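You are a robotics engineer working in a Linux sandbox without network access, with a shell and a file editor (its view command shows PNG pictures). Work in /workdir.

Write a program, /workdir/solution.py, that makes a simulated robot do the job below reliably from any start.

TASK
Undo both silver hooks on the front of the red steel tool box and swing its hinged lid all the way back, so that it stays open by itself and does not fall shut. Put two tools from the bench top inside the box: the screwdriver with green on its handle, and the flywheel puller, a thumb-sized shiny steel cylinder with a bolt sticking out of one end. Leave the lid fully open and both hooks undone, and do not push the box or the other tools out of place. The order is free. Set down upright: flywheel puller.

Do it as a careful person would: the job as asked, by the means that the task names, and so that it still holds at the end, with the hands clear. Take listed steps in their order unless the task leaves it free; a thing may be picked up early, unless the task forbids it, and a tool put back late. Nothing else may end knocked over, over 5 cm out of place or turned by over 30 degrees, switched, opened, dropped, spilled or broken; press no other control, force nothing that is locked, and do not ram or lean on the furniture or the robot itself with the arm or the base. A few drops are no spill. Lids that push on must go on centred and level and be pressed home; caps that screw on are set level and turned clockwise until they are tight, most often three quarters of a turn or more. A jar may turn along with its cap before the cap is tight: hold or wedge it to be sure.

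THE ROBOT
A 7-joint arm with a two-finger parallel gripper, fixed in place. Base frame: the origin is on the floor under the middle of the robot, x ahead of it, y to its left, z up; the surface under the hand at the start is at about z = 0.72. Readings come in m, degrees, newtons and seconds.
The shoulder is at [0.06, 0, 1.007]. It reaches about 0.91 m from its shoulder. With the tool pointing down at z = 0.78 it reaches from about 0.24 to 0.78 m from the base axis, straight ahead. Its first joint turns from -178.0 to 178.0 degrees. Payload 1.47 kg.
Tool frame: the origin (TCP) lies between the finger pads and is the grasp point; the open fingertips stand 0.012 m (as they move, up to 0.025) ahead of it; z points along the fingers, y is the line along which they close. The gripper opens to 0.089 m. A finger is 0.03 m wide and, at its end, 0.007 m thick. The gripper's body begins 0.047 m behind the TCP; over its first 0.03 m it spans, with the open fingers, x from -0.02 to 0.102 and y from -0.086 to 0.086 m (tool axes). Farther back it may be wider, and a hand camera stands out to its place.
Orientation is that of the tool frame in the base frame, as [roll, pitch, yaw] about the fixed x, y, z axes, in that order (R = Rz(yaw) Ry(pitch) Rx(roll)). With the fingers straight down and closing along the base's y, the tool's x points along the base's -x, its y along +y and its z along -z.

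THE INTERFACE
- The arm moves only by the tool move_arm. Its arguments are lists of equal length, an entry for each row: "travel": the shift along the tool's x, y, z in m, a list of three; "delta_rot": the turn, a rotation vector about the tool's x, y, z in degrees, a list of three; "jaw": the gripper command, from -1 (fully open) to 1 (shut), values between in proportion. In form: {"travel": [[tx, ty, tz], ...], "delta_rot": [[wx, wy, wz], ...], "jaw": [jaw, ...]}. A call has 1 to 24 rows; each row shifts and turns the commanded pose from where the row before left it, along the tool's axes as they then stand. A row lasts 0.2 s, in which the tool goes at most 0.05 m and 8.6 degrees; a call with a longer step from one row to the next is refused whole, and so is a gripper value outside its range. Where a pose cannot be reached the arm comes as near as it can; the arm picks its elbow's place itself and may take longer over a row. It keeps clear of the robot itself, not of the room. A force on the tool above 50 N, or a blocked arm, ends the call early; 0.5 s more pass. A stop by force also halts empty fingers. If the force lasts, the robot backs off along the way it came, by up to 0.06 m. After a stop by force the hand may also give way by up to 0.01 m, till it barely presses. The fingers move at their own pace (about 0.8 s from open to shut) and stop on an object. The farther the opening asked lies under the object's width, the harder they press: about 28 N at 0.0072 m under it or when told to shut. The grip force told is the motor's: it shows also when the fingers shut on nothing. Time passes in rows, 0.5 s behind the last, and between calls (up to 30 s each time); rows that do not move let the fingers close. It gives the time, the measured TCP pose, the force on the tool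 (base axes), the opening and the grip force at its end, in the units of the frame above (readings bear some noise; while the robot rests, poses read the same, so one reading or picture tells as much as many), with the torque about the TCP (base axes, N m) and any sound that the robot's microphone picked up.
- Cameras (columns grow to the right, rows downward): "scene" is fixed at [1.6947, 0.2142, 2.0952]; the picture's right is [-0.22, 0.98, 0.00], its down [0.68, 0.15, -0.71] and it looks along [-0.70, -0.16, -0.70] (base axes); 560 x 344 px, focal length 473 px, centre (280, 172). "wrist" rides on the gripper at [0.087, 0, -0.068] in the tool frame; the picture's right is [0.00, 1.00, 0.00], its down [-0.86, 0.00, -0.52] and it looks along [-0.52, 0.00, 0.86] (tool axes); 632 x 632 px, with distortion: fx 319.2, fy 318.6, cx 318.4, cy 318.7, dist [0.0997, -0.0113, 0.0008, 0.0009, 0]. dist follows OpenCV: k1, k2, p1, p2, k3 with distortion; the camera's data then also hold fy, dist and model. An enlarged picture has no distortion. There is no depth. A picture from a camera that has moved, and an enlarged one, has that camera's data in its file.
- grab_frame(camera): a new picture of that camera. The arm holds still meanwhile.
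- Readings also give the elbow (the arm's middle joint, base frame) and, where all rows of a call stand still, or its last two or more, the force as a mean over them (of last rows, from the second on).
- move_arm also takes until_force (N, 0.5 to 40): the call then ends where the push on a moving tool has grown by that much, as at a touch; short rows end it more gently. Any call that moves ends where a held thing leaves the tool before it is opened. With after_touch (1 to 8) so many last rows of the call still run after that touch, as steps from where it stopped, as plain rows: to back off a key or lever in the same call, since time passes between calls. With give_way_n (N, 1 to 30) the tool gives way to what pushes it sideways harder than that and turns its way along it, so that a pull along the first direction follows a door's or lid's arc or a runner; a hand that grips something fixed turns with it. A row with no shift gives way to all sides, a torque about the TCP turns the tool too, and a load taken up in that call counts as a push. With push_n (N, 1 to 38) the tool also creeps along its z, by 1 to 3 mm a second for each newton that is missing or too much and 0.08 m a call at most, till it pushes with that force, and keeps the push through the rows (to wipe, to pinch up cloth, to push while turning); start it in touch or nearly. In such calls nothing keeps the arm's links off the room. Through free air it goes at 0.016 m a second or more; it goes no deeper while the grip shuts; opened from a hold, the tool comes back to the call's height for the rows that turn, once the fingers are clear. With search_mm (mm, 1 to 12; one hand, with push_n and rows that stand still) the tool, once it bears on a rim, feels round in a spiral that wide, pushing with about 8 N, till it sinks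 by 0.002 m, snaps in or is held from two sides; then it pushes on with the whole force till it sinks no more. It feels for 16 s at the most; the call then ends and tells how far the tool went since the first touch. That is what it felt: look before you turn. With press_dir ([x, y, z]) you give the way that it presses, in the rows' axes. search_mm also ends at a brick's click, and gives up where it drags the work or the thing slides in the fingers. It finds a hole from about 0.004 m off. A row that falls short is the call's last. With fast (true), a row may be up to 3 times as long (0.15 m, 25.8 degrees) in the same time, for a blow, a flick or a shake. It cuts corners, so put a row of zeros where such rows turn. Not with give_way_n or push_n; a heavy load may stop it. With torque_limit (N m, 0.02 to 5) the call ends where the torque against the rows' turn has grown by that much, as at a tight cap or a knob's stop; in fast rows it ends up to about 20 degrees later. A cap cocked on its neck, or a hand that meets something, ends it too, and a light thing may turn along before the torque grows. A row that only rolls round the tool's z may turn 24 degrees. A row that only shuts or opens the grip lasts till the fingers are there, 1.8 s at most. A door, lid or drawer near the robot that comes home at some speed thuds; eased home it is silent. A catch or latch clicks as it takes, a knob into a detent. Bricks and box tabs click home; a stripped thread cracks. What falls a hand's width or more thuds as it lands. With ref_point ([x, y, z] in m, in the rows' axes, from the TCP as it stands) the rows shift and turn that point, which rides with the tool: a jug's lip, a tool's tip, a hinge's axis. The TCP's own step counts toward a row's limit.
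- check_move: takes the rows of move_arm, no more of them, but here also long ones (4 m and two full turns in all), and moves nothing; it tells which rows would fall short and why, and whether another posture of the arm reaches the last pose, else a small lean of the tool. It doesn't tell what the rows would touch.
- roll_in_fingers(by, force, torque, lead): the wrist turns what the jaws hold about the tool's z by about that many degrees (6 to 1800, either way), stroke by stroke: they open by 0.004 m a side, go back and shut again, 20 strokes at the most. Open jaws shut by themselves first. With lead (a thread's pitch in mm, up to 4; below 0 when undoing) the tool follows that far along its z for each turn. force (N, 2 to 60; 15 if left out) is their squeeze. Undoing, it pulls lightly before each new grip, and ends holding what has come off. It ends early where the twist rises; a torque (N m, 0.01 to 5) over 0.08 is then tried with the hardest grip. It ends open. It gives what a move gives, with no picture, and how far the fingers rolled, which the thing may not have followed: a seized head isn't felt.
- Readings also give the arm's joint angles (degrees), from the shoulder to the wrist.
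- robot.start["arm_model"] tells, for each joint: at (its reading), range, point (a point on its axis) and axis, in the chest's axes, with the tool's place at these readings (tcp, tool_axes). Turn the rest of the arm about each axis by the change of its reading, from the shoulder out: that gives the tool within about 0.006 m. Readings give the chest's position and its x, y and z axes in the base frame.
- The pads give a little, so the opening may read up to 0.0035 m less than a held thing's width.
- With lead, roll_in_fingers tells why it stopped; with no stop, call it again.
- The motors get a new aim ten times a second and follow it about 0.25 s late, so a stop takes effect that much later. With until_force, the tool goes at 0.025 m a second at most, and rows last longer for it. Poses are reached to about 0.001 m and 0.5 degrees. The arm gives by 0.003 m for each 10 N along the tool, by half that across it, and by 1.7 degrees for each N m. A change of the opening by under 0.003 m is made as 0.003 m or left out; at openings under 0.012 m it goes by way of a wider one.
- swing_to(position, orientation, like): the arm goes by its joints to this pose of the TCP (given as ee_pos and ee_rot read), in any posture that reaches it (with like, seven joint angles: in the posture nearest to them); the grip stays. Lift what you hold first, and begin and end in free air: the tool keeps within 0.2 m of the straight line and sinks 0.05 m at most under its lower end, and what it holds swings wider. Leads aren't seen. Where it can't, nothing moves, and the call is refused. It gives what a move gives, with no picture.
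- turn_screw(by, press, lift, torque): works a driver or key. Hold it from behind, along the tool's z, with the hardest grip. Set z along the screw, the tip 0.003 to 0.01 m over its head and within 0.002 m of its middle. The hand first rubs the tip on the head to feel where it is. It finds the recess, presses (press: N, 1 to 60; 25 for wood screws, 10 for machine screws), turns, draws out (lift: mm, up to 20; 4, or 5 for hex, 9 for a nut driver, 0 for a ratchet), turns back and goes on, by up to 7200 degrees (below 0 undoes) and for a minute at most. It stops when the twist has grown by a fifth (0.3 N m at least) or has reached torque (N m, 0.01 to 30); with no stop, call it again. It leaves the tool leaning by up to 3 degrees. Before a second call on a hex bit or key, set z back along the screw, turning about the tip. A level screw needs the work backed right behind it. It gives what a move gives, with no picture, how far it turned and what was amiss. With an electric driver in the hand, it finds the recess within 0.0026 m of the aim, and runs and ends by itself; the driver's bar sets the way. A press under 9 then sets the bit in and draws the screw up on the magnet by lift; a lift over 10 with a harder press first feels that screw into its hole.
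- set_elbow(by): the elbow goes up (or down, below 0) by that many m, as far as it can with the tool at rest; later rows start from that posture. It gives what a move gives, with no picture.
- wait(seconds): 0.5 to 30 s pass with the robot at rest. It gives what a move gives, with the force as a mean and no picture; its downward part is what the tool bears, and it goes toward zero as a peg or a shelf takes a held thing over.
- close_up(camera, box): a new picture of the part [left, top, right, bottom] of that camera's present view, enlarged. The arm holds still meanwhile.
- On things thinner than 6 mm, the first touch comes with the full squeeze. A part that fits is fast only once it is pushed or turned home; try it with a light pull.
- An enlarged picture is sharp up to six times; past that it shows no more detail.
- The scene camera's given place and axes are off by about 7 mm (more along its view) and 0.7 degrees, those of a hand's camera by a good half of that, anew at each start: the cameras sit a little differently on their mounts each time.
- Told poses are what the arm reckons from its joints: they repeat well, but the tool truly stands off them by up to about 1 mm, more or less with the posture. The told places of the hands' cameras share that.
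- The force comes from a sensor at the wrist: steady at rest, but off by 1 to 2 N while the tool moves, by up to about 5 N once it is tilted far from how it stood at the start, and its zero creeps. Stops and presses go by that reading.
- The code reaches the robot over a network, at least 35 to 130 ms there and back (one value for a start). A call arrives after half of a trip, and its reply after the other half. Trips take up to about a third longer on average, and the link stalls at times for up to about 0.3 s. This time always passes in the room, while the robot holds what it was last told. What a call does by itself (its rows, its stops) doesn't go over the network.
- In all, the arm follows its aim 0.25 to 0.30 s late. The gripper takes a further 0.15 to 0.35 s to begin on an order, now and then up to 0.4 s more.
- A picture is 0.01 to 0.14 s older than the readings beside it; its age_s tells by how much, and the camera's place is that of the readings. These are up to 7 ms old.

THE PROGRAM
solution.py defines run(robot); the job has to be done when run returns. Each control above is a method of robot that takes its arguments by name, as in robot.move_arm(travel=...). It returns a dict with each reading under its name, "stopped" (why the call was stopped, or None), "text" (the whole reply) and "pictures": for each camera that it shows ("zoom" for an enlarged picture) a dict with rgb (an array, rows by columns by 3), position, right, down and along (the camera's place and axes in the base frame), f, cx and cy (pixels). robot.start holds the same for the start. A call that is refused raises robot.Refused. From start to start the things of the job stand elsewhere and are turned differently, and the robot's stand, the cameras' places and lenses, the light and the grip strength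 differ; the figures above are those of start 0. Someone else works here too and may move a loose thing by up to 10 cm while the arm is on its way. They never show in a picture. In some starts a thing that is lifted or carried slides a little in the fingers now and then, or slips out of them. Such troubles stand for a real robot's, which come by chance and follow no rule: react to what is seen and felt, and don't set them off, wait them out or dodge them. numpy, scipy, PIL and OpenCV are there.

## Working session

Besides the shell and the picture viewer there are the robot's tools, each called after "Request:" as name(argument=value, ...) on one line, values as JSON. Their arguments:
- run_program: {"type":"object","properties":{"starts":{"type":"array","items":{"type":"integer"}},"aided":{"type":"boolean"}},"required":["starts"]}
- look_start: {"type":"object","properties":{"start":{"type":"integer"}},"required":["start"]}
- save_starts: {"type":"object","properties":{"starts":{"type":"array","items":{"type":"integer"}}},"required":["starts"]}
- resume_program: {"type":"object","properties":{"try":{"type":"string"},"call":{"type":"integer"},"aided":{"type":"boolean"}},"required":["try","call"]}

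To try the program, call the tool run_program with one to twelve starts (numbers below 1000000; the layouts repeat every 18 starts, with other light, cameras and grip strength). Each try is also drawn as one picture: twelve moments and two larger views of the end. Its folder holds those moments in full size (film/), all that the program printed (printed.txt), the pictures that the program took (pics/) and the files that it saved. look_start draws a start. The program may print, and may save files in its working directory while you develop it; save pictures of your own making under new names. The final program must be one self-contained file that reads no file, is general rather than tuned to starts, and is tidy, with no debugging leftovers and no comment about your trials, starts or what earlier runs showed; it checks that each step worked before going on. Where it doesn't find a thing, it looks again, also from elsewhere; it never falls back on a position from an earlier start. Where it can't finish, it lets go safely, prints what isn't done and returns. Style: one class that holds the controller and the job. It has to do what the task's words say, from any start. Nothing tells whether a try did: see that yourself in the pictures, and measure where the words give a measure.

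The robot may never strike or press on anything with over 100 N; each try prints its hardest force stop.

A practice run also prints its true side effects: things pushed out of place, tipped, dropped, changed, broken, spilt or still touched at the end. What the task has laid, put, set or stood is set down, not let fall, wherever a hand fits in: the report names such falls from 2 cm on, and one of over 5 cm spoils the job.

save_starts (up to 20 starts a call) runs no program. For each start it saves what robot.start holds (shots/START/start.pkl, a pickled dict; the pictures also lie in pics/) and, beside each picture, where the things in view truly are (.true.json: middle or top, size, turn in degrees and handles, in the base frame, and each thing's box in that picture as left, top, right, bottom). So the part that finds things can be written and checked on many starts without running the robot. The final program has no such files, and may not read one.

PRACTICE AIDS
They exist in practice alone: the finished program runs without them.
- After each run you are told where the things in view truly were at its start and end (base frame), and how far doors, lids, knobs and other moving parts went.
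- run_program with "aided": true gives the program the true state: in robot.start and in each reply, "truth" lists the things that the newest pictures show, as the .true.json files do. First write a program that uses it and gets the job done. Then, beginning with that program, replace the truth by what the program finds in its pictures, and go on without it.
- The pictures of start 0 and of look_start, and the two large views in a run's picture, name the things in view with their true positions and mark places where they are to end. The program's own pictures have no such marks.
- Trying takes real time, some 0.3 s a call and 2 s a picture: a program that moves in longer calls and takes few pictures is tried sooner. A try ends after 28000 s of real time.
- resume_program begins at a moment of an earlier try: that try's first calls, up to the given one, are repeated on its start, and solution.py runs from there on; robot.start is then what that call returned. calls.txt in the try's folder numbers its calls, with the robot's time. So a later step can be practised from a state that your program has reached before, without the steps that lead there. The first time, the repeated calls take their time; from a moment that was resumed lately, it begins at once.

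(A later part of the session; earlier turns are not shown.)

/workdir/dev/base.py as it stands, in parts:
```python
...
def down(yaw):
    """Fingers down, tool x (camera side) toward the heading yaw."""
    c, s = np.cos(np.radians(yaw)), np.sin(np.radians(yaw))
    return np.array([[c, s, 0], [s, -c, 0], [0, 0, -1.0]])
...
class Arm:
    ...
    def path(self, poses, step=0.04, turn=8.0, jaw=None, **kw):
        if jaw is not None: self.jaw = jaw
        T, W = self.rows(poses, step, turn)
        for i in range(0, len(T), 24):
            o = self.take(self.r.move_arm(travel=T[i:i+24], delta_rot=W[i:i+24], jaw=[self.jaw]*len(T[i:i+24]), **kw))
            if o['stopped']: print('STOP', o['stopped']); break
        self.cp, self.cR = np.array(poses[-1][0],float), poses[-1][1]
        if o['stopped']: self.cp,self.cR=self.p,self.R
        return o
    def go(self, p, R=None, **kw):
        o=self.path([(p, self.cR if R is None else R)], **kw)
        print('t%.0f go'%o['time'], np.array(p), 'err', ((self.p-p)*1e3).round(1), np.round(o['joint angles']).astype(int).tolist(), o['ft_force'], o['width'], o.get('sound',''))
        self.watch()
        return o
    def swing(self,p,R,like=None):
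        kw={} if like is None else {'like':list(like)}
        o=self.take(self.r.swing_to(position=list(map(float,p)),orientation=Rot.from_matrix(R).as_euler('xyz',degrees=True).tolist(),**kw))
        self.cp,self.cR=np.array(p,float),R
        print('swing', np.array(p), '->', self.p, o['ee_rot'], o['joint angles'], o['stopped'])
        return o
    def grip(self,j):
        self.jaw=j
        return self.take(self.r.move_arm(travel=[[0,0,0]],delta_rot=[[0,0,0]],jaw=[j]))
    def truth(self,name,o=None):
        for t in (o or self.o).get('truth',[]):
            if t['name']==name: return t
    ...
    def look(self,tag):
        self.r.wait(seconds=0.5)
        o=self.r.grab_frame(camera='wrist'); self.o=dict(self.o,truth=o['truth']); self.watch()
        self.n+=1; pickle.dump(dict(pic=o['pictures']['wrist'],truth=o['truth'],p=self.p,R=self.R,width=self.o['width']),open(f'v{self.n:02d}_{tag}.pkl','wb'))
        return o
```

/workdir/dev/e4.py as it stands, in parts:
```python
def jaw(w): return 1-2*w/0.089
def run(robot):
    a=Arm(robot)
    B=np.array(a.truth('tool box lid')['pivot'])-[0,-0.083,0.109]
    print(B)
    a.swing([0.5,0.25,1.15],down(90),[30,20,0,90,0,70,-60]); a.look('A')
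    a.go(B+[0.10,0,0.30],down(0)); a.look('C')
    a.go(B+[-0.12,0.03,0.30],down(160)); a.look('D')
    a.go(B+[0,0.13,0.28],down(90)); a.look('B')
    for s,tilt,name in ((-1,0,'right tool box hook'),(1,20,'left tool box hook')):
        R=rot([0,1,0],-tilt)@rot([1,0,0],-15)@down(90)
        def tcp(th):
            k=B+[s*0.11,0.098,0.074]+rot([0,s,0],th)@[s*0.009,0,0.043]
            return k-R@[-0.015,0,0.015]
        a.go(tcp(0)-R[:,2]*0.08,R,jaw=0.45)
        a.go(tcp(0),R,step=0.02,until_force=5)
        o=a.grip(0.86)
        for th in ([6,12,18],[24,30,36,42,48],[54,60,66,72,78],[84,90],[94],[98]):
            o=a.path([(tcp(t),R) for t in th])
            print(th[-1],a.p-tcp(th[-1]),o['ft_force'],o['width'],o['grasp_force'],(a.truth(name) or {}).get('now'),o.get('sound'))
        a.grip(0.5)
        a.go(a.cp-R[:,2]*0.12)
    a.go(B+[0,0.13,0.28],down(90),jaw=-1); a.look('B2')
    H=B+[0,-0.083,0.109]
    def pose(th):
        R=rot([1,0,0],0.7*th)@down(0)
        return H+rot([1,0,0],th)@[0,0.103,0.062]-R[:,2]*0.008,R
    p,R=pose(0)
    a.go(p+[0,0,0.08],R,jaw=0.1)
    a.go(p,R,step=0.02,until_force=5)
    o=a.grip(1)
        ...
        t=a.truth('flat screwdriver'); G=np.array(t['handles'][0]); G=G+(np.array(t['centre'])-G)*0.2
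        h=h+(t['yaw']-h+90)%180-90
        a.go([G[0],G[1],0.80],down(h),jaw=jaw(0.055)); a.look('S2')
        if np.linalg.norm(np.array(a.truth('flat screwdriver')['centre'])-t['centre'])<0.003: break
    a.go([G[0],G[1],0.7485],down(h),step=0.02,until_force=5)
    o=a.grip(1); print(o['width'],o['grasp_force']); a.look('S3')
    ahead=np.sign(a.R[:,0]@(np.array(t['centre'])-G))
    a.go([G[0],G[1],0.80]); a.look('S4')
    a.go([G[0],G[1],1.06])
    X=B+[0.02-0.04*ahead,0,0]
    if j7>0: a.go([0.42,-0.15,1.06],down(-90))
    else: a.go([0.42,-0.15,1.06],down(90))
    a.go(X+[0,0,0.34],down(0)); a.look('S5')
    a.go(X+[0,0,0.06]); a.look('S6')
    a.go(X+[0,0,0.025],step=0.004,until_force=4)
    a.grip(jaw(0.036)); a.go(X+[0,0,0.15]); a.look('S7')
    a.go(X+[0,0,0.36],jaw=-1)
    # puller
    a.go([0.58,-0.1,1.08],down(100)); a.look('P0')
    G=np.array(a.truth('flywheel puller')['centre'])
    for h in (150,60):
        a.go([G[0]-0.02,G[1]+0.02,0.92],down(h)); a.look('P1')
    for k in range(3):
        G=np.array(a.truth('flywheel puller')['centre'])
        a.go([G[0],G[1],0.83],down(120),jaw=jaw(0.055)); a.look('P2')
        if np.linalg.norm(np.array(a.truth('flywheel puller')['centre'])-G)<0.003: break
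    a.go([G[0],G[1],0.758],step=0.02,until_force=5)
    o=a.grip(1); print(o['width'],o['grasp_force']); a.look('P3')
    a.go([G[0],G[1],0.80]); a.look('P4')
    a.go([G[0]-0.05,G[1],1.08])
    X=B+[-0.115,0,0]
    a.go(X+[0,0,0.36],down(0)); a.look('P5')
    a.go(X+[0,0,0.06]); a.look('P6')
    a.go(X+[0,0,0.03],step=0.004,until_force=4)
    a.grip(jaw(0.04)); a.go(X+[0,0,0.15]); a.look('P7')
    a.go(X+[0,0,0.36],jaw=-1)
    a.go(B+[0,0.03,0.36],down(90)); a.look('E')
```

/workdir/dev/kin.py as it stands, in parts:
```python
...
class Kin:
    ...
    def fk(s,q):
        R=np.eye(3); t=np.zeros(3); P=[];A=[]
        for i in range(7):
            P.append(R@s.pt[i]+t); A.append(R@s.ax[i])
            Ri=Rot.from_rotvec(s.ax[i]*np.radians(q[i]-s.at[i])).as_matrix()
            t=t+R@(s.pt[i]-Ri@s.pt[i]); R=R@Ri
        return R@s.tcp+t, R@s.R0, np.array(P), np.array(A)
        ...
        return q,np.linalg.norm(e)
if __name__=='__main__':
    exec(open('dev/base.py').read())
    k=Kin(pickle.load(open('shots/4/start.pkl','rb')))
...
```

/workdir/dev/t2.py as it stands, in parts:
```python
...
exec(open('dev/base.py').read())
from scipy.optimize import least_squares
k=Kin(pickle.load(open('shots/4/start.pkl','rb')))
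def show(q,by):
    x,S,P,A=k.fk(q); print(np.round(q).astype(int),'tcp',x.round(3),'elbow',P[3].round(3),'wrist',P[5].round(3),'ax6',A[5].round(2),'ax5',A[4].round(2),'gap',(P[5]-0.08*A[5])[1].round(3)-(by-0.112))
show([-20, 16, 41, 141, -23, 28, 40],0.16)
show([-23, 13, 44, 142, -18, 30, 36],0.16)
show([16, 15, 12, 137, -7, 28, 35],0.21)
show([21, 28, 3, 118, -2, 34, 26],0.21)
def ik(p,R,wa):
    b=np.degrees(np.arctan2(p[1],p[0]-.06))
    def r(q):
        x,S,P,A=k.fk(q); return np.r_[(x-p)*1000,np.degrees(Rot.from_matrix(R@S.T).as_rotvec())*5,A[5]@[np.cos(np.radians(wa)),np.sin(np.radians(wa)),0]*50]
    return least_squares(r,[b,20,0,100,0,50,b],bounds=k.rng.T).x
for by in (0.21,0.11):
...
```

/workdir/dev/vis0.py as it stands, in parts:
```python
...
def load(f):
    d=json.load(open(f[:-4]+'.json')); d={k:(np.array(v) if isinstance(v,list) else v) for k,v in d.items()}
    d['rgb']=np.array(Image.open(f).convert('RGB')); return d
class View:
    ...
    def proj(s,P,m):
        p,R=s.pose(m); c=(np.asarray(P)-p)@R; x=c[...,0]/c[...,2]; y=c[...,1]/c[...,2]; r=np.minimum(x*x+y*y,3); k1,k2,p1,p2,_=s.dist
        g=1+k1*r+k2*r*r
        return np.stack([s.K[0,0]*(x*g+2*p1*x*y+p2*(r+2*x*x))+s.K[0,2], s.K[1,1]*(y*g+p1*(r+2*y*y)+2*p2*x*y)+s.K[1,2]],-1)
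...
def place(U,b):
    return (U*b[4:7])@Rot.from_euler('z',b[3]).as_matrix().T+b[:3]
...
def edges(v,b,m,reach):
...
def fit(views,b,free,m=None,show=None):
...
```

```bash
cd /workdir; cat > dev/t3.py <<'E'
import sys,glob,pickle; sys.path.insert(0,'dev')
from vis0 import *
d='runs/006_start6'
D={f.split('_')[-1][:-4]:pickle.load(open(f,'rb')) for f in sorted(glob.glob(d+'/v*.pkl'))}
V={k:View(v['pic']) for k,v in D.items()}
t=[t for t in D['A']['truth'] if t['name']=='tool box lid'][0]; B=np.array(t['pivot'])-[0,-0.083,0.109]; print(d,B)
b,m=fit([V[k] for k in 'ABCD'],[B[0],B[1],.72,0,.18,.08,.139],[])
ims=[]
for k in 'ABCD':
    v=V[k]; U,q,n=edges(v,b,m,6); uv=v.proj(place(U,b),m); im=cv2.resize(v.rgb,None,fx=1.5,fy=1.5)
    for a,c in zip(uv,q):
        cv2.circle(im,tuple((a*1.5).astype(int)),2,(0,255,0),-1); cv2.line(im,tuple((a*1.5).astype(int)),tuple(((a+(c-a)*10)*1.5).astype(int)),(255,255,0))
    ims.append(im); print(k,D[k]['pic']['age_s'])
Image.fromarray(np.vstack([np.hstack(ims[:2]),np.hstack(ims[2:])])).save('pics/a.png')
E
python3 dev/t3.py
```

```text
runs/006_start6 [0.55 0.16 0.72]
n 421 med 0.51 mount mm [ -3.5536   1.3285 -11.8837] deg [-0.3008 -0.1101 -0.2398] box [0.55  0.16  0.72  0.    0.18  0.08  0.139]
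A 0.045
B 0.032
C 0.032
D 0.033
```

View /workdir/pics/a.png

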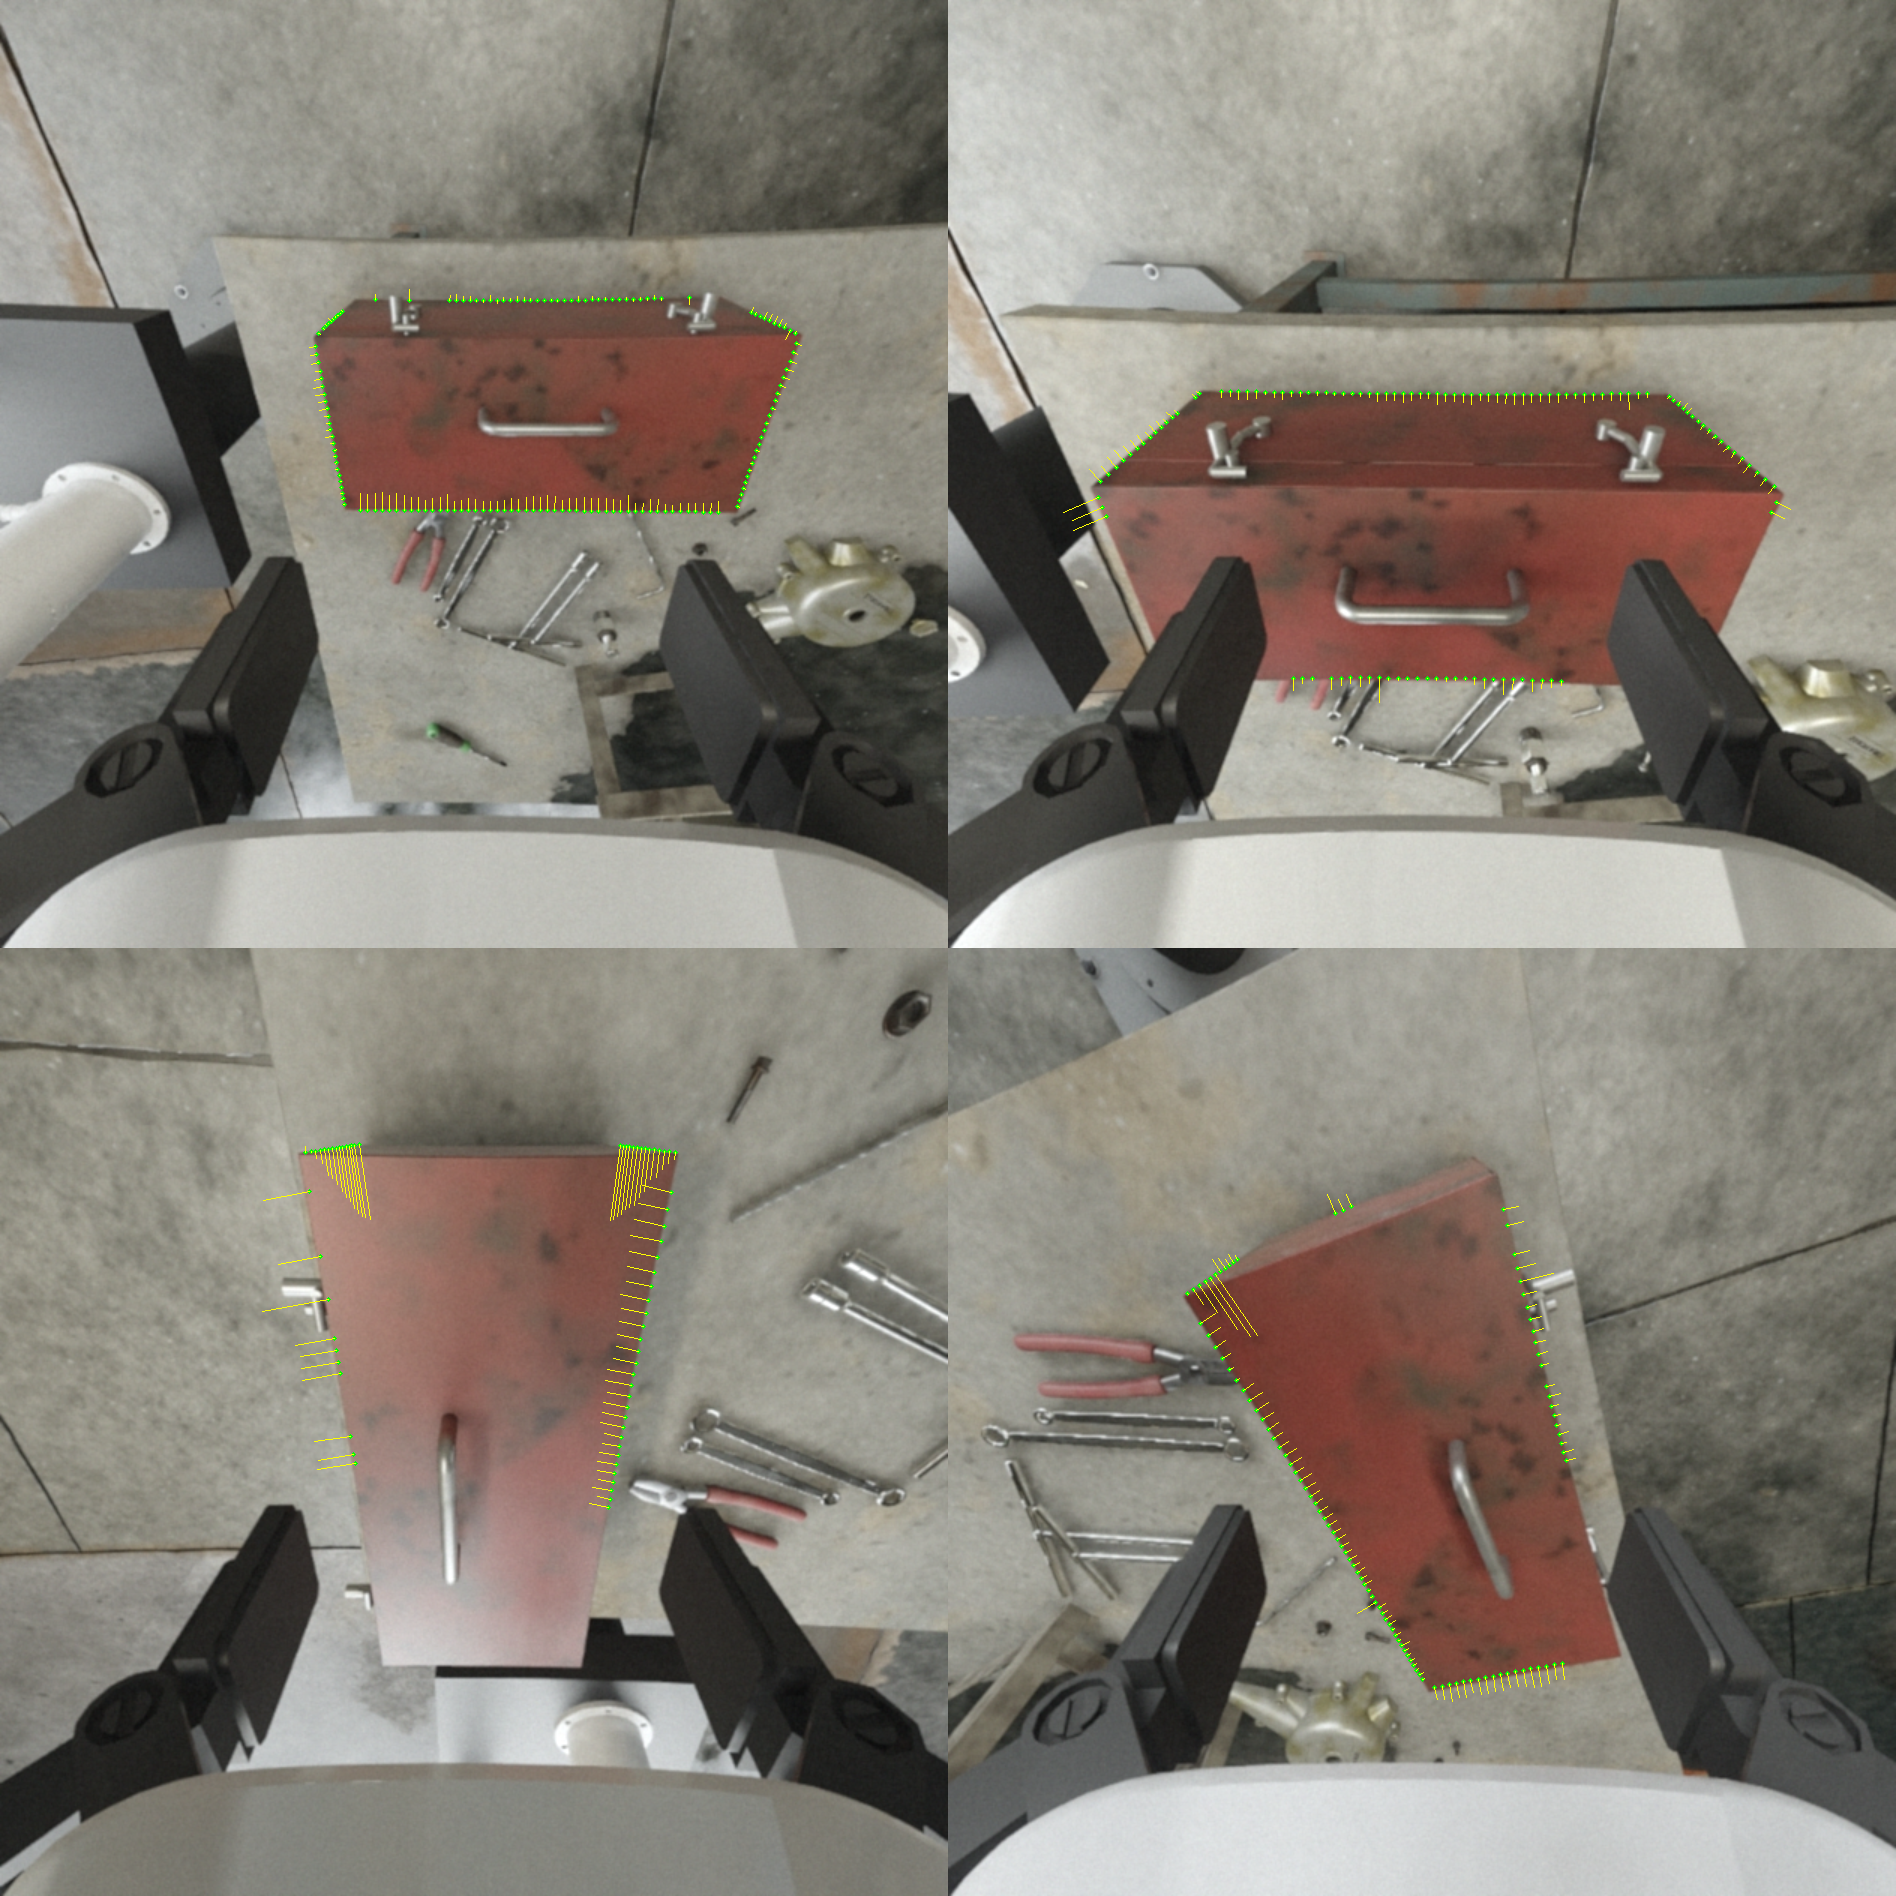

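```bash
cd /workdir; python3 - <<'E'
import pickle,numpy as np,cv2
from PIL import Image
ims=[]
for f in ('runs/006_start4/v07_S0.pkl','runs/006_start6/v07_S0.pkl'):
    im=pickle.load(open(f,'rb'))['pic']['rgb']
    im=(255*(im/255.)**0.6).astype(np.uint8)
    ims.append(cv2.resize(im[340:632],None,fx=3,fy=3,interpolation=cv2.INTER_CUBIC))
Image.fromarray(np.vstack(ims)).save('pics/a.png')
E
```

```text
(no output)
```

View /workdir/pics/a.png

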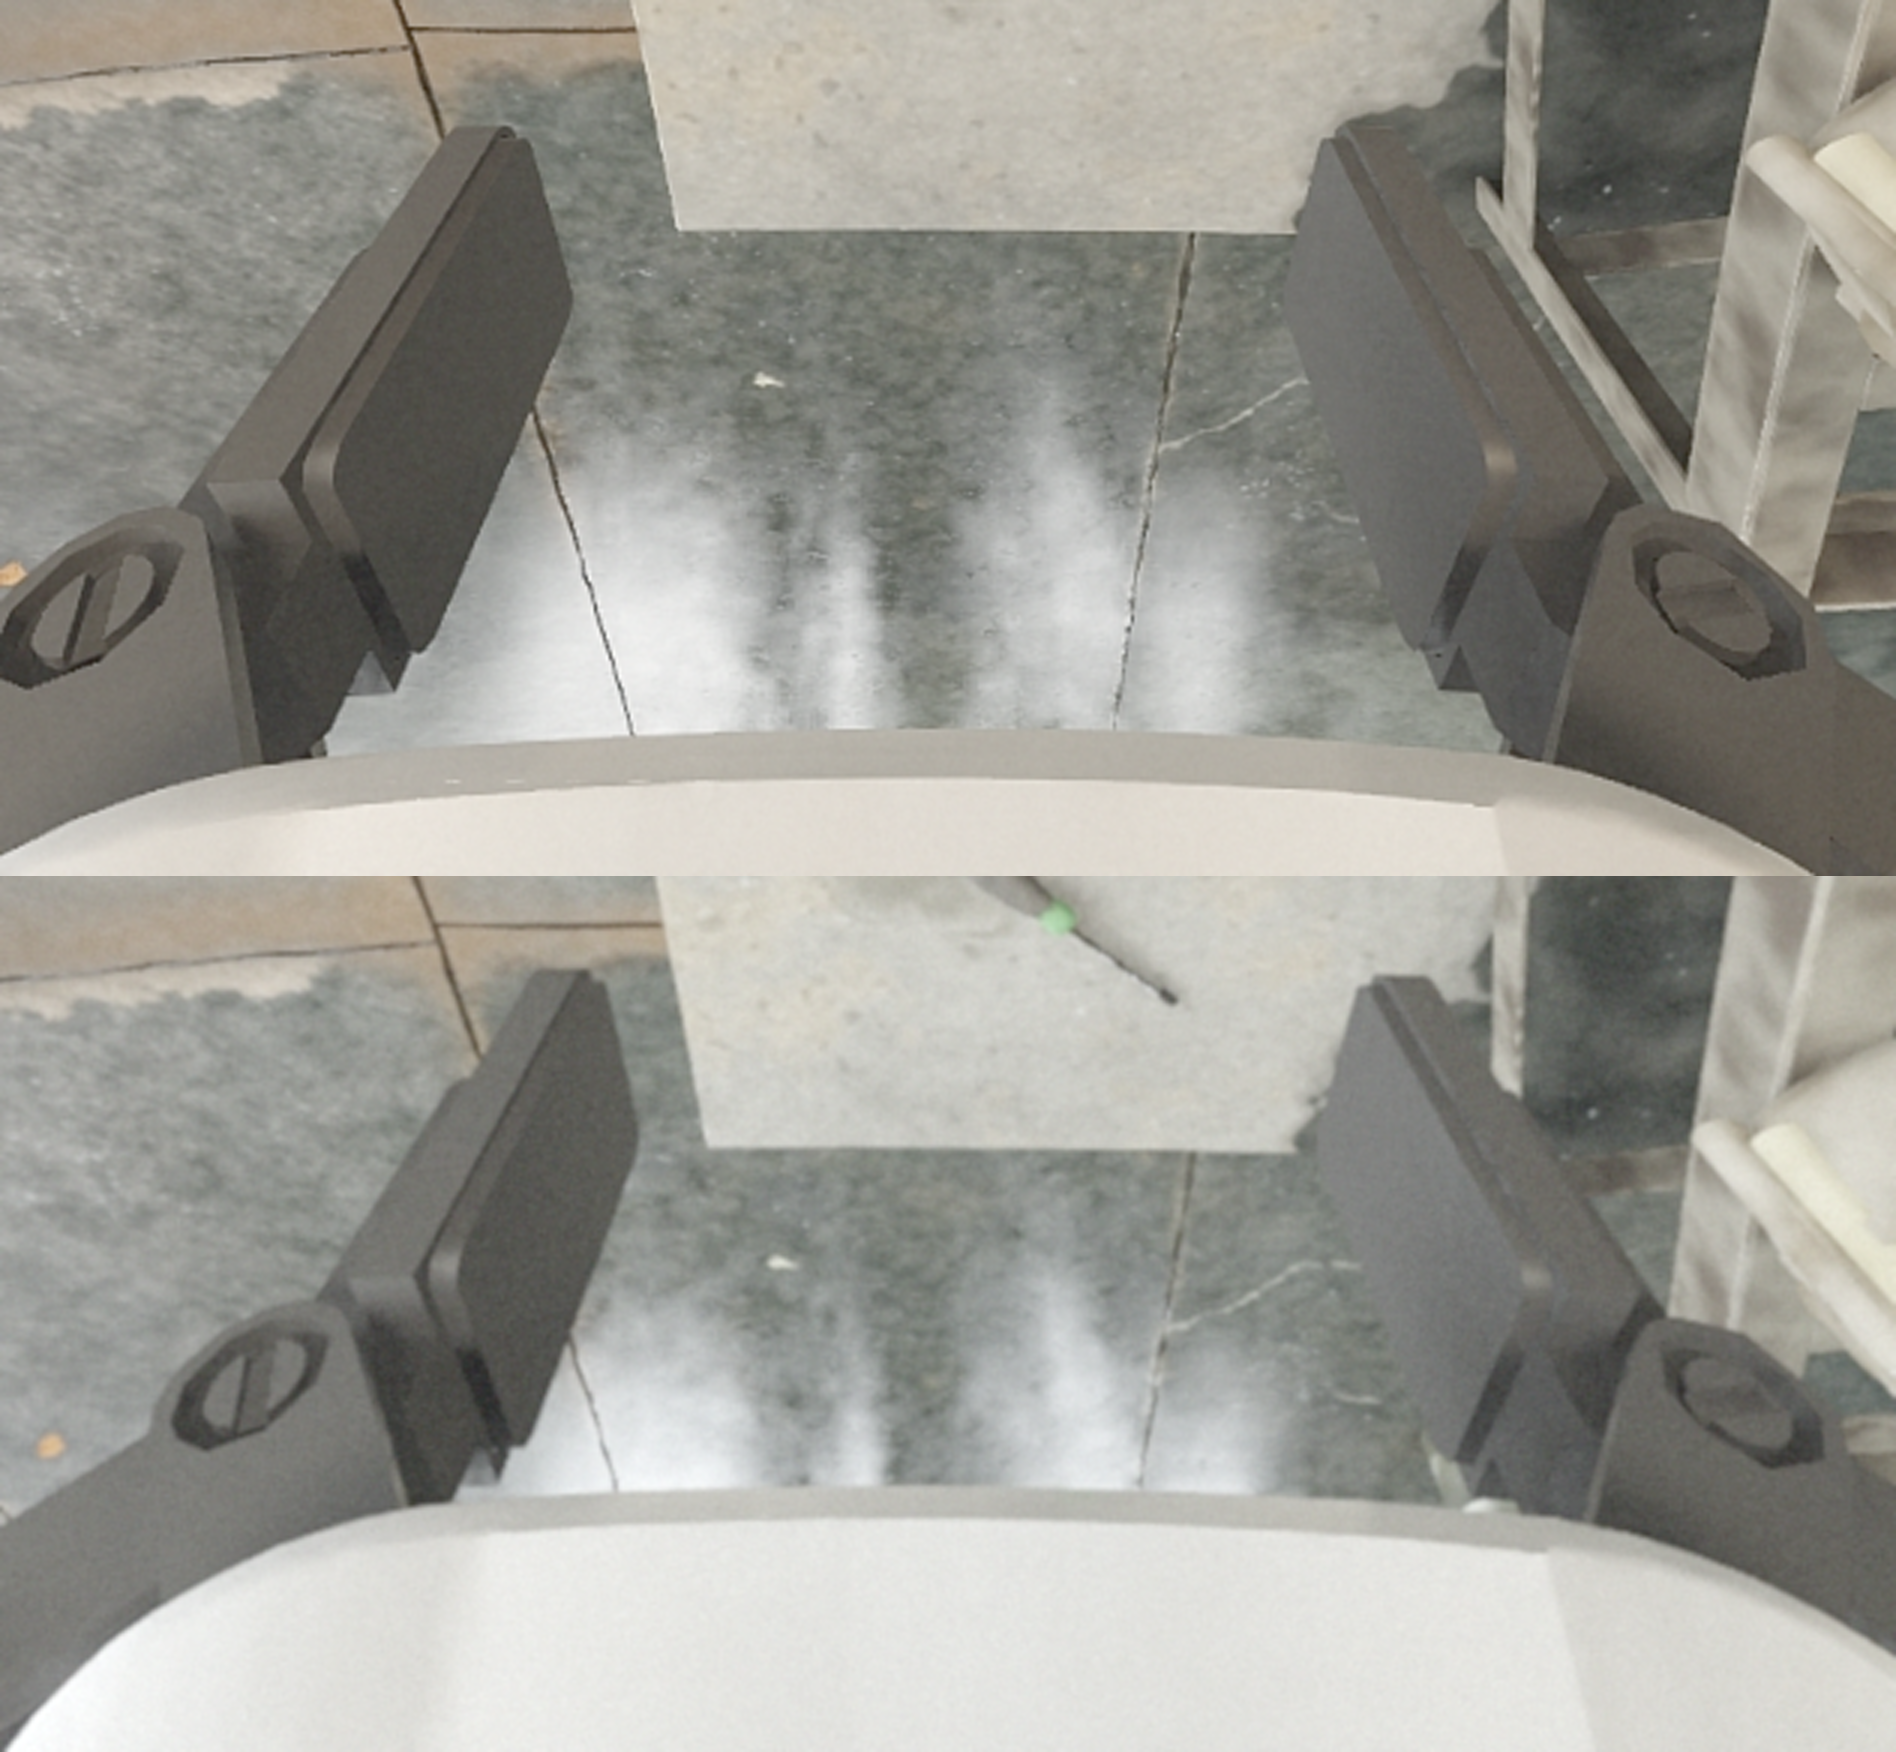

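```bash
cd /workdir; python3 - <<'E'
import pickle,glob,numpy as np
np.set_printoptions(precision=4,suppress=True)
for f in sorted(glob.glob('runs/006_start4/v*.pkl'))[:8]:
    d=pickle.load(open(f,'rb')); w=d['pic']; print(d['R'].T@(w['position']-d['p']), d['R'].T@w['along'], d['R'].T@w['right'])
s=open('dev/e4.py').read()
k=open('dev/kin.py').read().split("if __name__")[0]
s=s.replace("def run(robot):\n    a=Arm(robot)\n","""from scipy.optimize import least_squares
def run(robot):
    a=Arm(robot); K=Kin(robot.start)
    def posture(p):
        R=down(0); b=np.degrees(np.arctan2(p[1],p[0]-.06))
        def r(q):
            x,S,P,A=K.fk(q); return np.r_[(x-p)*1000,np.degrees(Rot.from_matrix(R@S.T).as_rotvec())*5,(A[5][0]+0.05)*50]
        q=least_squares(r,[b+30,25,-30,110,20,50,0],bounds=K.rng.T).x
        q0=np.array(a.o['joint angles']); print('dev',max(np.linalg.norm(K.fk(q0+(q-q0)*t)[0]-p) for t in np.linspace(0,1,11)),q.round())
        a.swing(p,R,q.tolist())
    def gap():
        x,S,P,A=K.fk(a.o['joint angles']); print('gap',(P[5]-0.08*A[5])[1]-(B[1]-0.112))
""")
s=s.replace("""    a.go(B+[0.10,0,0.30],down(0)); a.look('C')
    a.go(B+[-0.12,0.03,0.30],down(160)); a.look('D')
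    a.go(B+[0,0.13,0.28],down(90)); a.look('B')
""","""    a.go(B+[-0.04,0.09,0.33],down(125)); a.look('D')
    a.go(B+[0.04,0.09,0.30],down(55)); a.look('C')
    a.go(B+[0,0.12,0.28],down(90)); a.look('B')
""")
s=s.replace("""        a.go(tcp(0)-R[:,2]*0.08,R,jaw=0.45)
""","""        a.go(tcp(0)-R[:,2]*0.05,R,jaw=0.45); a.look('H%d'%(s>0))
""")
s=s.replace("([6,12,18],[24,30,36,42,48],[54,60,66,72,78],[84,90],[94],[98])","([6,12,18],[24,30,36,42,48],[54,60,66,72,78,84])")
s=s.replace("""        a.grip(0.5)
""","""        o=a.path([(tcp(84)-[0,0,0.025],R)],step=0.003,until_force=5)
        print('end',a.p-tcp(90),o['ft_force'],o['width'],o['grasp_force'],(a.truth(name) or {}).get('now'),o.get('sound'))
        a.grip(0.5)
""")
s=s.replace("a.go(B+[0,0.13,0.28],down(90),jaw=-1); a.look('B2')","a.go(B+[0,0.12,0.28],down(90),jaw=-1); a.look('B2')")
s=s.replace("a.go([G[0],G[1],1.06])","a.go([G[0],G[1],0.9]); a.go([0.42,-0.28,1.06]); a.look('S45')")
s=s.replace("a.go(X+[0,0,0.06]); a.look('S6')","a.go(X+[0,0,0.2]); posture(X+[0,0,0.2]); a.go(X+[0,0,0.06]); a.look('S6'); gap()")
s=s.replace("a.go(X+[0,0,0.06]); a.look('P6')","a.go(X+[0,0,0.2]); posture(X+[0,0,0.2]); a.go(X+[0,0,0.06]); a.look('P6'); gap()")
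s=s.replace("a.go([G[0]-0.05,G[1],1.08])","a.go([G[0],G[1],0.86]); a.go([0.5,-0.15,1.08]); a.look('P45')")
s=s.replace("a.go([0.58,-0.1,1.08],down(100)); a.look('P0')","a.swing([0.55,-0.12,1.08],down(120),[-14,10,0,86,0,84,-134]); a.look('P0')")
s=s.replace("for h in (150,60):","for h in (145,60):")
s=s.replace("G[0]-0.02,G[1]+0.02,0.92","G[0]-0.03,G[1]+0.03,0.90")
open('dev/e5.py','w').write(k+s)
b=open('dev/base.py').read()
b=b.replace("            if o['stopped']: print('STOP', o['stopped']); break\n","            if o['stopped']: print('STOP', o['stopped']); break\n        if not o['stopped'] and np.linalg.norm(self.p-poses[-1][0])>0.015: print(o['text']); raise RuntimeError('short')\n")
open('dev/base.py','w').write(b)
E
cat dev/base.py dev/e5.py > solution.py
```

```text
[ 0.0877 -0.0005 -0.0685] [-0.5177 -0.0003  0.8556] [0.0015 1.     0.0014]
[ 0.086  -0.0013 -0.0691] [-0.518   0.0019  0.8554] [ 0.0033  1.     -0.0001]
[ 0.0868  0.0009 -0.0686] [-0.5155 -0.0005  0.857 ] [0.0012 1.0001 0.0013]
[ 0.0872 -0.0004 -0.0691] [-0.5155 -0.0001  0.8568] [0.0018 1.     0.0012]
[ 0.0872  0.0001 -0.0676] [-0.5184 -0.0036  0.8552] [0.0003 1.     0.0044]
[ 0.0877 -0.0003 -0.0688] [-0.5163 -0.0013  0.8564] [0.0009 1.     0.0021]
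[ 0.0875 -0.0005 -0.0677] [-0.5193 -0.0032  0.8546] [-0.0007  1.      0.0033]
[ 0.087   0.0007 -0.068 ] [-0.5145 -0.0003  0.8575] [-0.0001  1.      0.0003]
```

Request:
run_program(starts=[0,1,2,3,5,7,8,9,10,11,12,13], aided=true)

```text
start 0: the program ran to its end; ended at 191 s after 126 calls; force stops 0; side effects: none; picture: runs/007_start0/film.png
truly, at the start (base frame, m): left tool box hook middle [0.667, 0.3, 0.833], turned to 0.0 degrees (shut 0.0, open 90.0); right tool box hook middle [0.433, 0.3, 0.833], turned to 0.0 degrees (shut 0.0, open 90.0); tool box lid middle [0.55, 0.212, 0.856], turned to -0.0 degrees (shut 0.0, open 100.0); flywheel puller middle [0.675, -0.155, 0.74], turned 180.0 degrees; flat screwdriver middle [0.357, -0.503, 0.731], turned -168.0 degrees; pliers middle [0.432, -0.017, 0.728], turned 70.0 degrees; small ring spanner middle [0.467, -0.049, 0.724], turned 67.0 degrees; long ring spanner middle [0.482, -0.077, 0.724], turned 66.0 degrees
truly, at the end (base frame, m): left tool box hook middle [0.698, 0.3, 0.788], turned to 90.0 degrees (shut 0.0, open 90.0); right tool box hook middle [0.401, 0.3, 0.788], turned to 90.0 degrees (shut 0.0, open 90.0); tool box lid middle [0.55, 0.086, 0.909], turned to 100.0 degrees (shut 0.0, open 100.0); flywheel puller middle [0.435, 0.21, 0.743], turned 60.0 degrees; steel tool box top [0.55, 0.21, 0.722], turned -180.0 degrees; flat screwdriver middle [0.571, 0.211, 0.734], turned 0.0 degrees; puller bolt middle [0.435, 0.21, 0.782], turned to 0.0 degrees (shut 0.0, open 1440.0); steel tool box middle [0.55, 0.21, 0.775], turned -180.0 degrees; puller spindle middle [0.435, 0.21, 0.759], slid to 0.0 (shut 0.0, open 0.006)
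truly, parts that move: left tool box hook turns from 0 (shut) to 90 (open) degrees: 0 at the start, 0 to 90 on the way, 90 at the end; right tool box hook turns from 0 (shut) to 90 (open) degrees: 0 at the start, 0 to 90 on the way, 90 at the end; tool box lid turns from 0 (shut) to 100 (open) degrees: -0 at the start, -0 to 100 on the way, 100 at the end; puller bolt turns from 0 (shut) to 1440 (open) degrees: 0 at the start, 0 to 0 on the way, 0 at the end; puller spindle slides from 0 (shut) to 6 (open) mm: 0 at the start, 0 to 0 on the way, 0 at the end; breather hose tip turns from -70 (shut) to 70 (open) degrees: -0 at the start, -0 to -0 on the way, -0 at the end
, 0.1, 82.7, -133.8] None
t141 go [ 0.645 -0.125  0.9  ] err [0.5 1.1 0.2] [-14, 28, 3, 90, -2, 62, -156] [-0.4, 0.4, -0.5] 0.0884 
t145 go [ 0.645 -0.125  0.9  ] err [0.6 0.6 0.1] [-4, 28, -10, 90, 5, 62, -75] [-0.2, 0.1, -0.2] 0.0884 
t149 go [ 0.675 -0.155  0.83 ] err [0.9 0.7 0.5] [-16, 40, 2, 83, -2, 57, -133] [-0.1, 0.2, -0.1] 0.0544 
t154 go [ 0.675 -0.155  0.758] err [0.6 0.  0. ] [-16, 47, 2, 84, -2, 49, -133] [-0.3, 0.3, -0.5] 0.0544 
0.0269 28.1
t158 go [ 0.675 -0.155  0.8  ] err [ 0.3  0.4 -0.3] [-16, 43, 3, 84, -2, 54, -133] [-0.2, 0.5, -2.0] 0.0269 
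   TRUTH flywheel puller [ 0.676 -0.155  0.782] 180.0 0 in tool [-0.0007  0.0004  0.0177]
t161 go [ 0.675 -0.155  0.86 ] err [ 0.1  0.3 -0.7] [-16, 38, 3, 81, -2, 61, -133] [-0.3, 0.2, -2.9] 0.0269 
   TRUTH flywheel puller [ 0.675 -0.155  0.842] 180.0 0 in tool [-0.0002 -0.0002  0.0173]
t164 go [ 0.5  -0.15  1.08] err [ 0.9  0.5 -1.7] [-21, -3, 2, 102, 0, 81, -139] [-0.1, 0.5, -2.2] 0.0269 
   TRUTH flywheel puller [ 0.501 -0.15   1.061] 180.0 0 in tool [-0.0005 -0.0002  0.0173]
t170 go [0.435 0.21  1.08 ] err [ 0.5  0.3 -0.6] [-13, -12, 37, 109, 8, 81, 23] [-0.3, 0.4, -2.1] 0.0269 
   TRUTH flywheel puller [0.435 0.21  1.062] 60.0 0 in tool [-0.0005  0.0003  0.0174]
t172 go [0.435 0.21  0.92 ] err [0.4 0.4 0.1] [-11, -6, 40, 130, 4, 54, 26] [-0.5, 0.3, -1.9] 0.0269 
   TRUTH flywheel puller [0.435 0.211 0.903] 60.0 0 in tool [-0.0004 -0.0005  0.0171]
dev 0.03448654025679529 [-57. -31.  79. 128.  34.  63.   3.]
swing [0.435 0.21  0.92 ] -> [0.4355 0.2098 0.9191] [-179.9, 0.1, 0.2] [-57.8, -31.5, 79.1, 127.9, 35.2, 63.6, 1.9] None
t176 go [0.435 0.21  0.78 ] err [-0.  -0.1 -0.2] [-81, -34, 111, 134, 49, 44, -6] [-0.2, 0.3, -2.2] 0.0269 
   TRUTH flywheel puller [0.434 0.21  0.763] 60.0 0 in tool [-0.001  -0.0001  0.0168]
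gap 0.03885566809485415
STOP stopped in row 7: the force on the tool changed by as much as was asked; the commanded pose now lies on the row's line, as far along as the tool got
t179 go [0.435 0.21  0.75 ] err [ 0.6 -0.3 10.7] [-85, -36, 116, 133, 53, 42, -8] [-1.0, 0.2, -0.8] 0.0269 
   TRUTH flywheel puller [0.435 0.21  0.744] 60.0 0 in tool [-0.0006 -0.0003  0.0167]
t182 go [0.435 0.21  0.87 ] err [-0.8  0.4  0.5] [-64, -29, 89, 132, 37, 55, 2] [-0.2, 0.5, 0.0] 0.0401 
t185 go [0.435 0.21  1.08 ] err [-0.3 -0.  -0.5] [-52, -30, 63, 108, 27, 87, 6] [-0.2, 0.6, -0.6] 0.0884 
t189 go [0.55 0.24 1.08] err [-0.4  1.1  0.3] [-107, -25, 117, 80, 22, 89, -78] [-0.4, 0.0, -0.4] 0.0884

start 1: the program ran to its end; ended at 176 s after 126 calls; force stops 0; side effects: none; picture: runs/007_start1/film.png
truly, at the start (base frame, m): left tool box hook middle [0.667, 0.25, 0.833], turned to 0.0 degrees (shut 0.0, open 90.0); right tool box hook middle [0.433, 0.25, 0.833], turned to 0.0 degrees (shut 0.0, open 90.0); tool box lid middle [0.55, 0.162, 0.856], turned to -0.0 degrees (shut 0.0, open 100.0); flywheel puller middle [0.675, -0.205, 0.74], turned 180.0 degrees; flat screwdriver middle [0.425, -0.533, 0.731], turned -140.0 degrees
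truly, at the end (base frame, m): left tool box hook middle [0.697, 0.251, 0.788], turned to 90.0 degrees (shut 0.0, open 90.0); right tool box hook middle [0.4, 0.25, 0.788], turned to 90.0 degrees (shut 0.0, open 90.0); tool box lid middle [0.549, 0.036, 0.909], turned to 100.0 degrees (shut 0.0, open 100.0); flywheel puller middle [0.433, 0.16, 0.743], turned 60.0 degrees; steel tool box top [0.549, 0.16, 0.722], turned -180.0 degrees; flat screwdriver middle [0.571, 0.16, 0.734], turned 0.0 degrees; puller bolt middle [0.433, 0.16, 0.782], turned to 0.0 degrees (shut 0.0, open 1440.0); steel tool box middle [0.549, 0.16, 0.775], turned -180.0 degrees; puller spindle middle [0.433, 0.16, 0.759], slid to 0.0 (shut 0.0, open 0.006)
truly, parts that move: left tool box hook turns from 0 (shut) to 90 (open) degrees: 0 at the start, 0 to 90 on the way, 90 at the end; right tool box hook turns from 0 (shut) to 90 (open) degrees: 0 at the start, 0 to 90 on the way, 90 at the end; tool box lid turns from 0 (shut) to 100 (open) degrees: -0 at the start, -0 to 100 on the way, 100 at the end; puller bolt turns from 0 (shut) to 1440 (open) degrees: 0 at the start, 0 to 0 on the way, 0 at the end; puller spindle slides from 0 (shut) to 6 (open) mm: 0 at the start, 0 to 0 on the way, 0 at the end; gearbox shaft turns from 0 (shut) to 360 (open) degrees: -0 at the start, -0 to -0 on the way, -0 at the end; breather hose tip turns from -70 (shut) to 70 (open) degrees: -0 at the start, -0 to -0 on the way, -0 at the end; breather hose root turns from -70 (shut) to 70 (open) degrees: 0 at the start, 0 to 0 on the way, 0 at the end
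 -134.2] None
t132 go [ 0.645 -0.175  0.9  ] err [ 0.5  0.2 -0.2] [-20, 31, 4, 86, -2, 63, -161] [-0.4, -0.1, 0.2] 0.0887 
t137 go [ 0.645 -0.175  0.9  ] err [ 0.  -0.5  0.2] [-10, 31, -9, 86, 5, 63, -80] [0.3, -0.3, -0.1] 0.0887 
t140 go [ 0.675 -0.205  0.83 ] err [ 0.  -0.1  0. ] [-19, 43, 0, 78, 0, 60, -138] [0.4, -0.1, -0.1] 0.0547 
t145 go [ 0.675 -0.205  0.758] err [-0.3  0.1 -0.9] [-19, 50, 1, 79, -1, 52, -138] [-0.1, 0.1, -0.1] 0.0547 
0.0269 27.5
t148 go [ 0.675 -0.205  0.8  ] err [-0.3  0.2 -0.7] [-19, 46, 1, 79, -1, 56, -138] [-0.2, -0.1, -2.1] 0.0269 
   TRUTH flywheel puller [ 0.675 -0.205  0.782] 180.0 0 in tool [-0.0004  0.0002  0.0173]
t150 go [ 0.675 -0.205  0.86 ] err [-0.2 -0.1 -0.2] [-20, 41, 2, 76, -1, 63, -138] [0.2, -0.1, -2.4] 0.0269 
   TRUTH flywheel puller [ 0.675 -0.205  0.843] 180.0 0 in tool [-0.0001  0.0002  0.0168]
t153 go [ 0.5  -0.15  1.08] err [-0.2 -0.2 -0.2] [-21, -3, 2, 101, 0, 81, -139] [0.0, 0.0, -1.8] 0.0269 
   TRUTH flywheel puller [ 0.501 -0.151  1.063] 180.0 0 in tool [-0.0013  0.0006  0.0168]
t157 go [0.435 0.16  1.08 ] err [-0.  -0.1 -0.5] [-16, -17, 33, 112, 9, 82, 15] [0.2, -0.4, -1.6] 0.0269 
   TRUTH flywheel puller [0.434 0.16  1.063] 60.0 1 in tool [-0.0009 -0.0001  0.0165]
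t160 go [0.435 0.16  0.92 ] err [-0.5  0.  -0.9] [-14, -10, 36, 134, 8, 55, 17] [-0.2, -0.3, -1.8] 0.0269 
   TRUTH flywheel puller [0.433 0.16  0.902] 60.0 1 in tool [-0.0014  0.      0.0171]
dev 0.013350921734596228 [-49. -24.  67. 133.  26.  59.   3.]
swing [0.435 0.16  0.92 ] -> [0.435  0.1601 0.9198] [179.8, 0.0, -0.2] [-46.7, -21.6, 65.8, 133.4, 23.1, 58.1, 5.0] None
t163 go [0.435 0.16  0.78 ] err [ 0.6 -0.4  0. ] [-94, -20, 119, 140, 31, 34, 1] [0.1, 0.1, -2.2] 0.0269 
   TRUTH flywheel puller [0.434 0.16  0.764] 60.0 0 in tool [-0.0016 -0.0004  0.016 ]
gap 0.03181752525261913
STOP stopped in row 8: the force on the tool changed by as much as was asked; the commanded pose now lies on the row's line, as far along as the tool got
t166 go [0.435 0.16  0.75 ] err [0.7 0.6 9.7] [-98, -23, 125, 140, 37, 32, -4] [-0.5, -0.8, -0.3] 0.0269 
   TRUTH flywheel puller [0.434 0.16  0.744] 60.0 0 in tool [-0.0017  0.0006  0.0157]
t169 go [0.435 0.16  0.87 ] err [-0.7 -0.8  0.2] [-51, -14, 73, 138, 18, 47, 10] [-0.3, -0.2, -0.5] 0.0401 
t171 go [0.435 0.16  1.08 ] err [-0.8 -1.4  0.6] [-41, -25, 51, 112, 19, 85, 6] [-0.1, -0.5, 0.1] 0.0887 
t174 go [0.55 0.19 1.08] err [-0.2 -0.8  0.2] [-31, 18, 63, 86, -16, 86, -58] [0.2, 0.0, 0.0] 0.0887

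start 2: the program ran to its end; ended at 178 s after 126 calls; force stops 0; side effects: none; picture: runs/007_start2/film.png
truly, at the start (base frame, m): left tool box hook middle [0.667, 0.2, 0.833], turned to 0.0 degrees (shut 0.0, open 90.0); right tool box hook middle [0.433, 0.2, 0.833], turned to 0.0 degrees (shut 0.0, open 90.0); tool box lid middle [0.55, 0.112, 0.856], turned to -0.0 degrees (shut 0.0, open 100.0); flywheel puller middle [0.675, -0.255, 0.74], turned 180.0 degrees; flat screwdriver middle [0.357, -0.474, 0.731], turned -176.0 degrees; steel tool box middle [0.55, 0.11, 0.775], turned 180.0 degrees; pliers middle [0.432, -0.117, 0.728], turned 70.0 degrees; small ring spanner middle [0.467, -0.149, 0.724], turned 67.0 degrees; long ring spanner middle [0.482, -0.177, 0.724], turned 66.0 degrees
truly, at the end (base frame, m): left tool box hook middle [0.697, 0.201, 0.788], turned to 90.0 degrees (shut 0.0, open 90.0); right tool box hook middle [0.4, 0.2, 0.788], turned to 90.0 degrees (shut 0.0, open 90.0); tool box lid middle [0.549, -0.014, 0.909], turned to 100.0 degrees (shut 0.0, open 100.0); flywheel puller middle [0.434, 0.112, 0.743], turned 60.0 degrees; steel tool box top [0.549, 0.11, 0.722], turned -180.0 degrees; flat screwdriver middle [0.571, 0.111, 0.734], turned 0.0 degrees; puller bolt middle [0.434, 0.112, 0.782], turned to 0.0 degrees (shut 0.0, open 1440.0); steel tool box middle [0.549, 0.11, 0.775], turned -180.0 degrees; puller spindle middle [0.434, 0.112, 0.759], slid to 0.0 (shut 0.0, open 0.006)
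truly, parts that move: left tool box hook turns from 0 (shut) to 90 (open) degrees: 0 at the start, 0 to 90 on the way, 90 at the end; right tool box hook turns from 0 (shut) to 90 (open) degrees: 0 at the start, 0 to 90 on the way, 90 at the end; tool box lid turns from 0 (shut) to 100 (open) degrees: -0 at the start, -0 to 100 on the way, 100 at the end; puller bolt turns from 0 (shut) to 1440 (open) degrees: 0 at the start, 0 to 0 on the way, 0 at the end; puller spindle slides from 0 (shut) to 6 (open) mm: 0 at the start, 0 to 0 on the way, 0 at the end; gearbox shaft turns from 0 (shut) to 360 (open) degrees: -0 at the start, -0 to -0 on the way, -0 at the end; breather hose tip turns from -70 (shut) to 70 (open) degrees: -0 at the start, -0 to -0 on the way, -0 at the end
5, -168] [-0.1, -0.3, -0.3] 0.0883 
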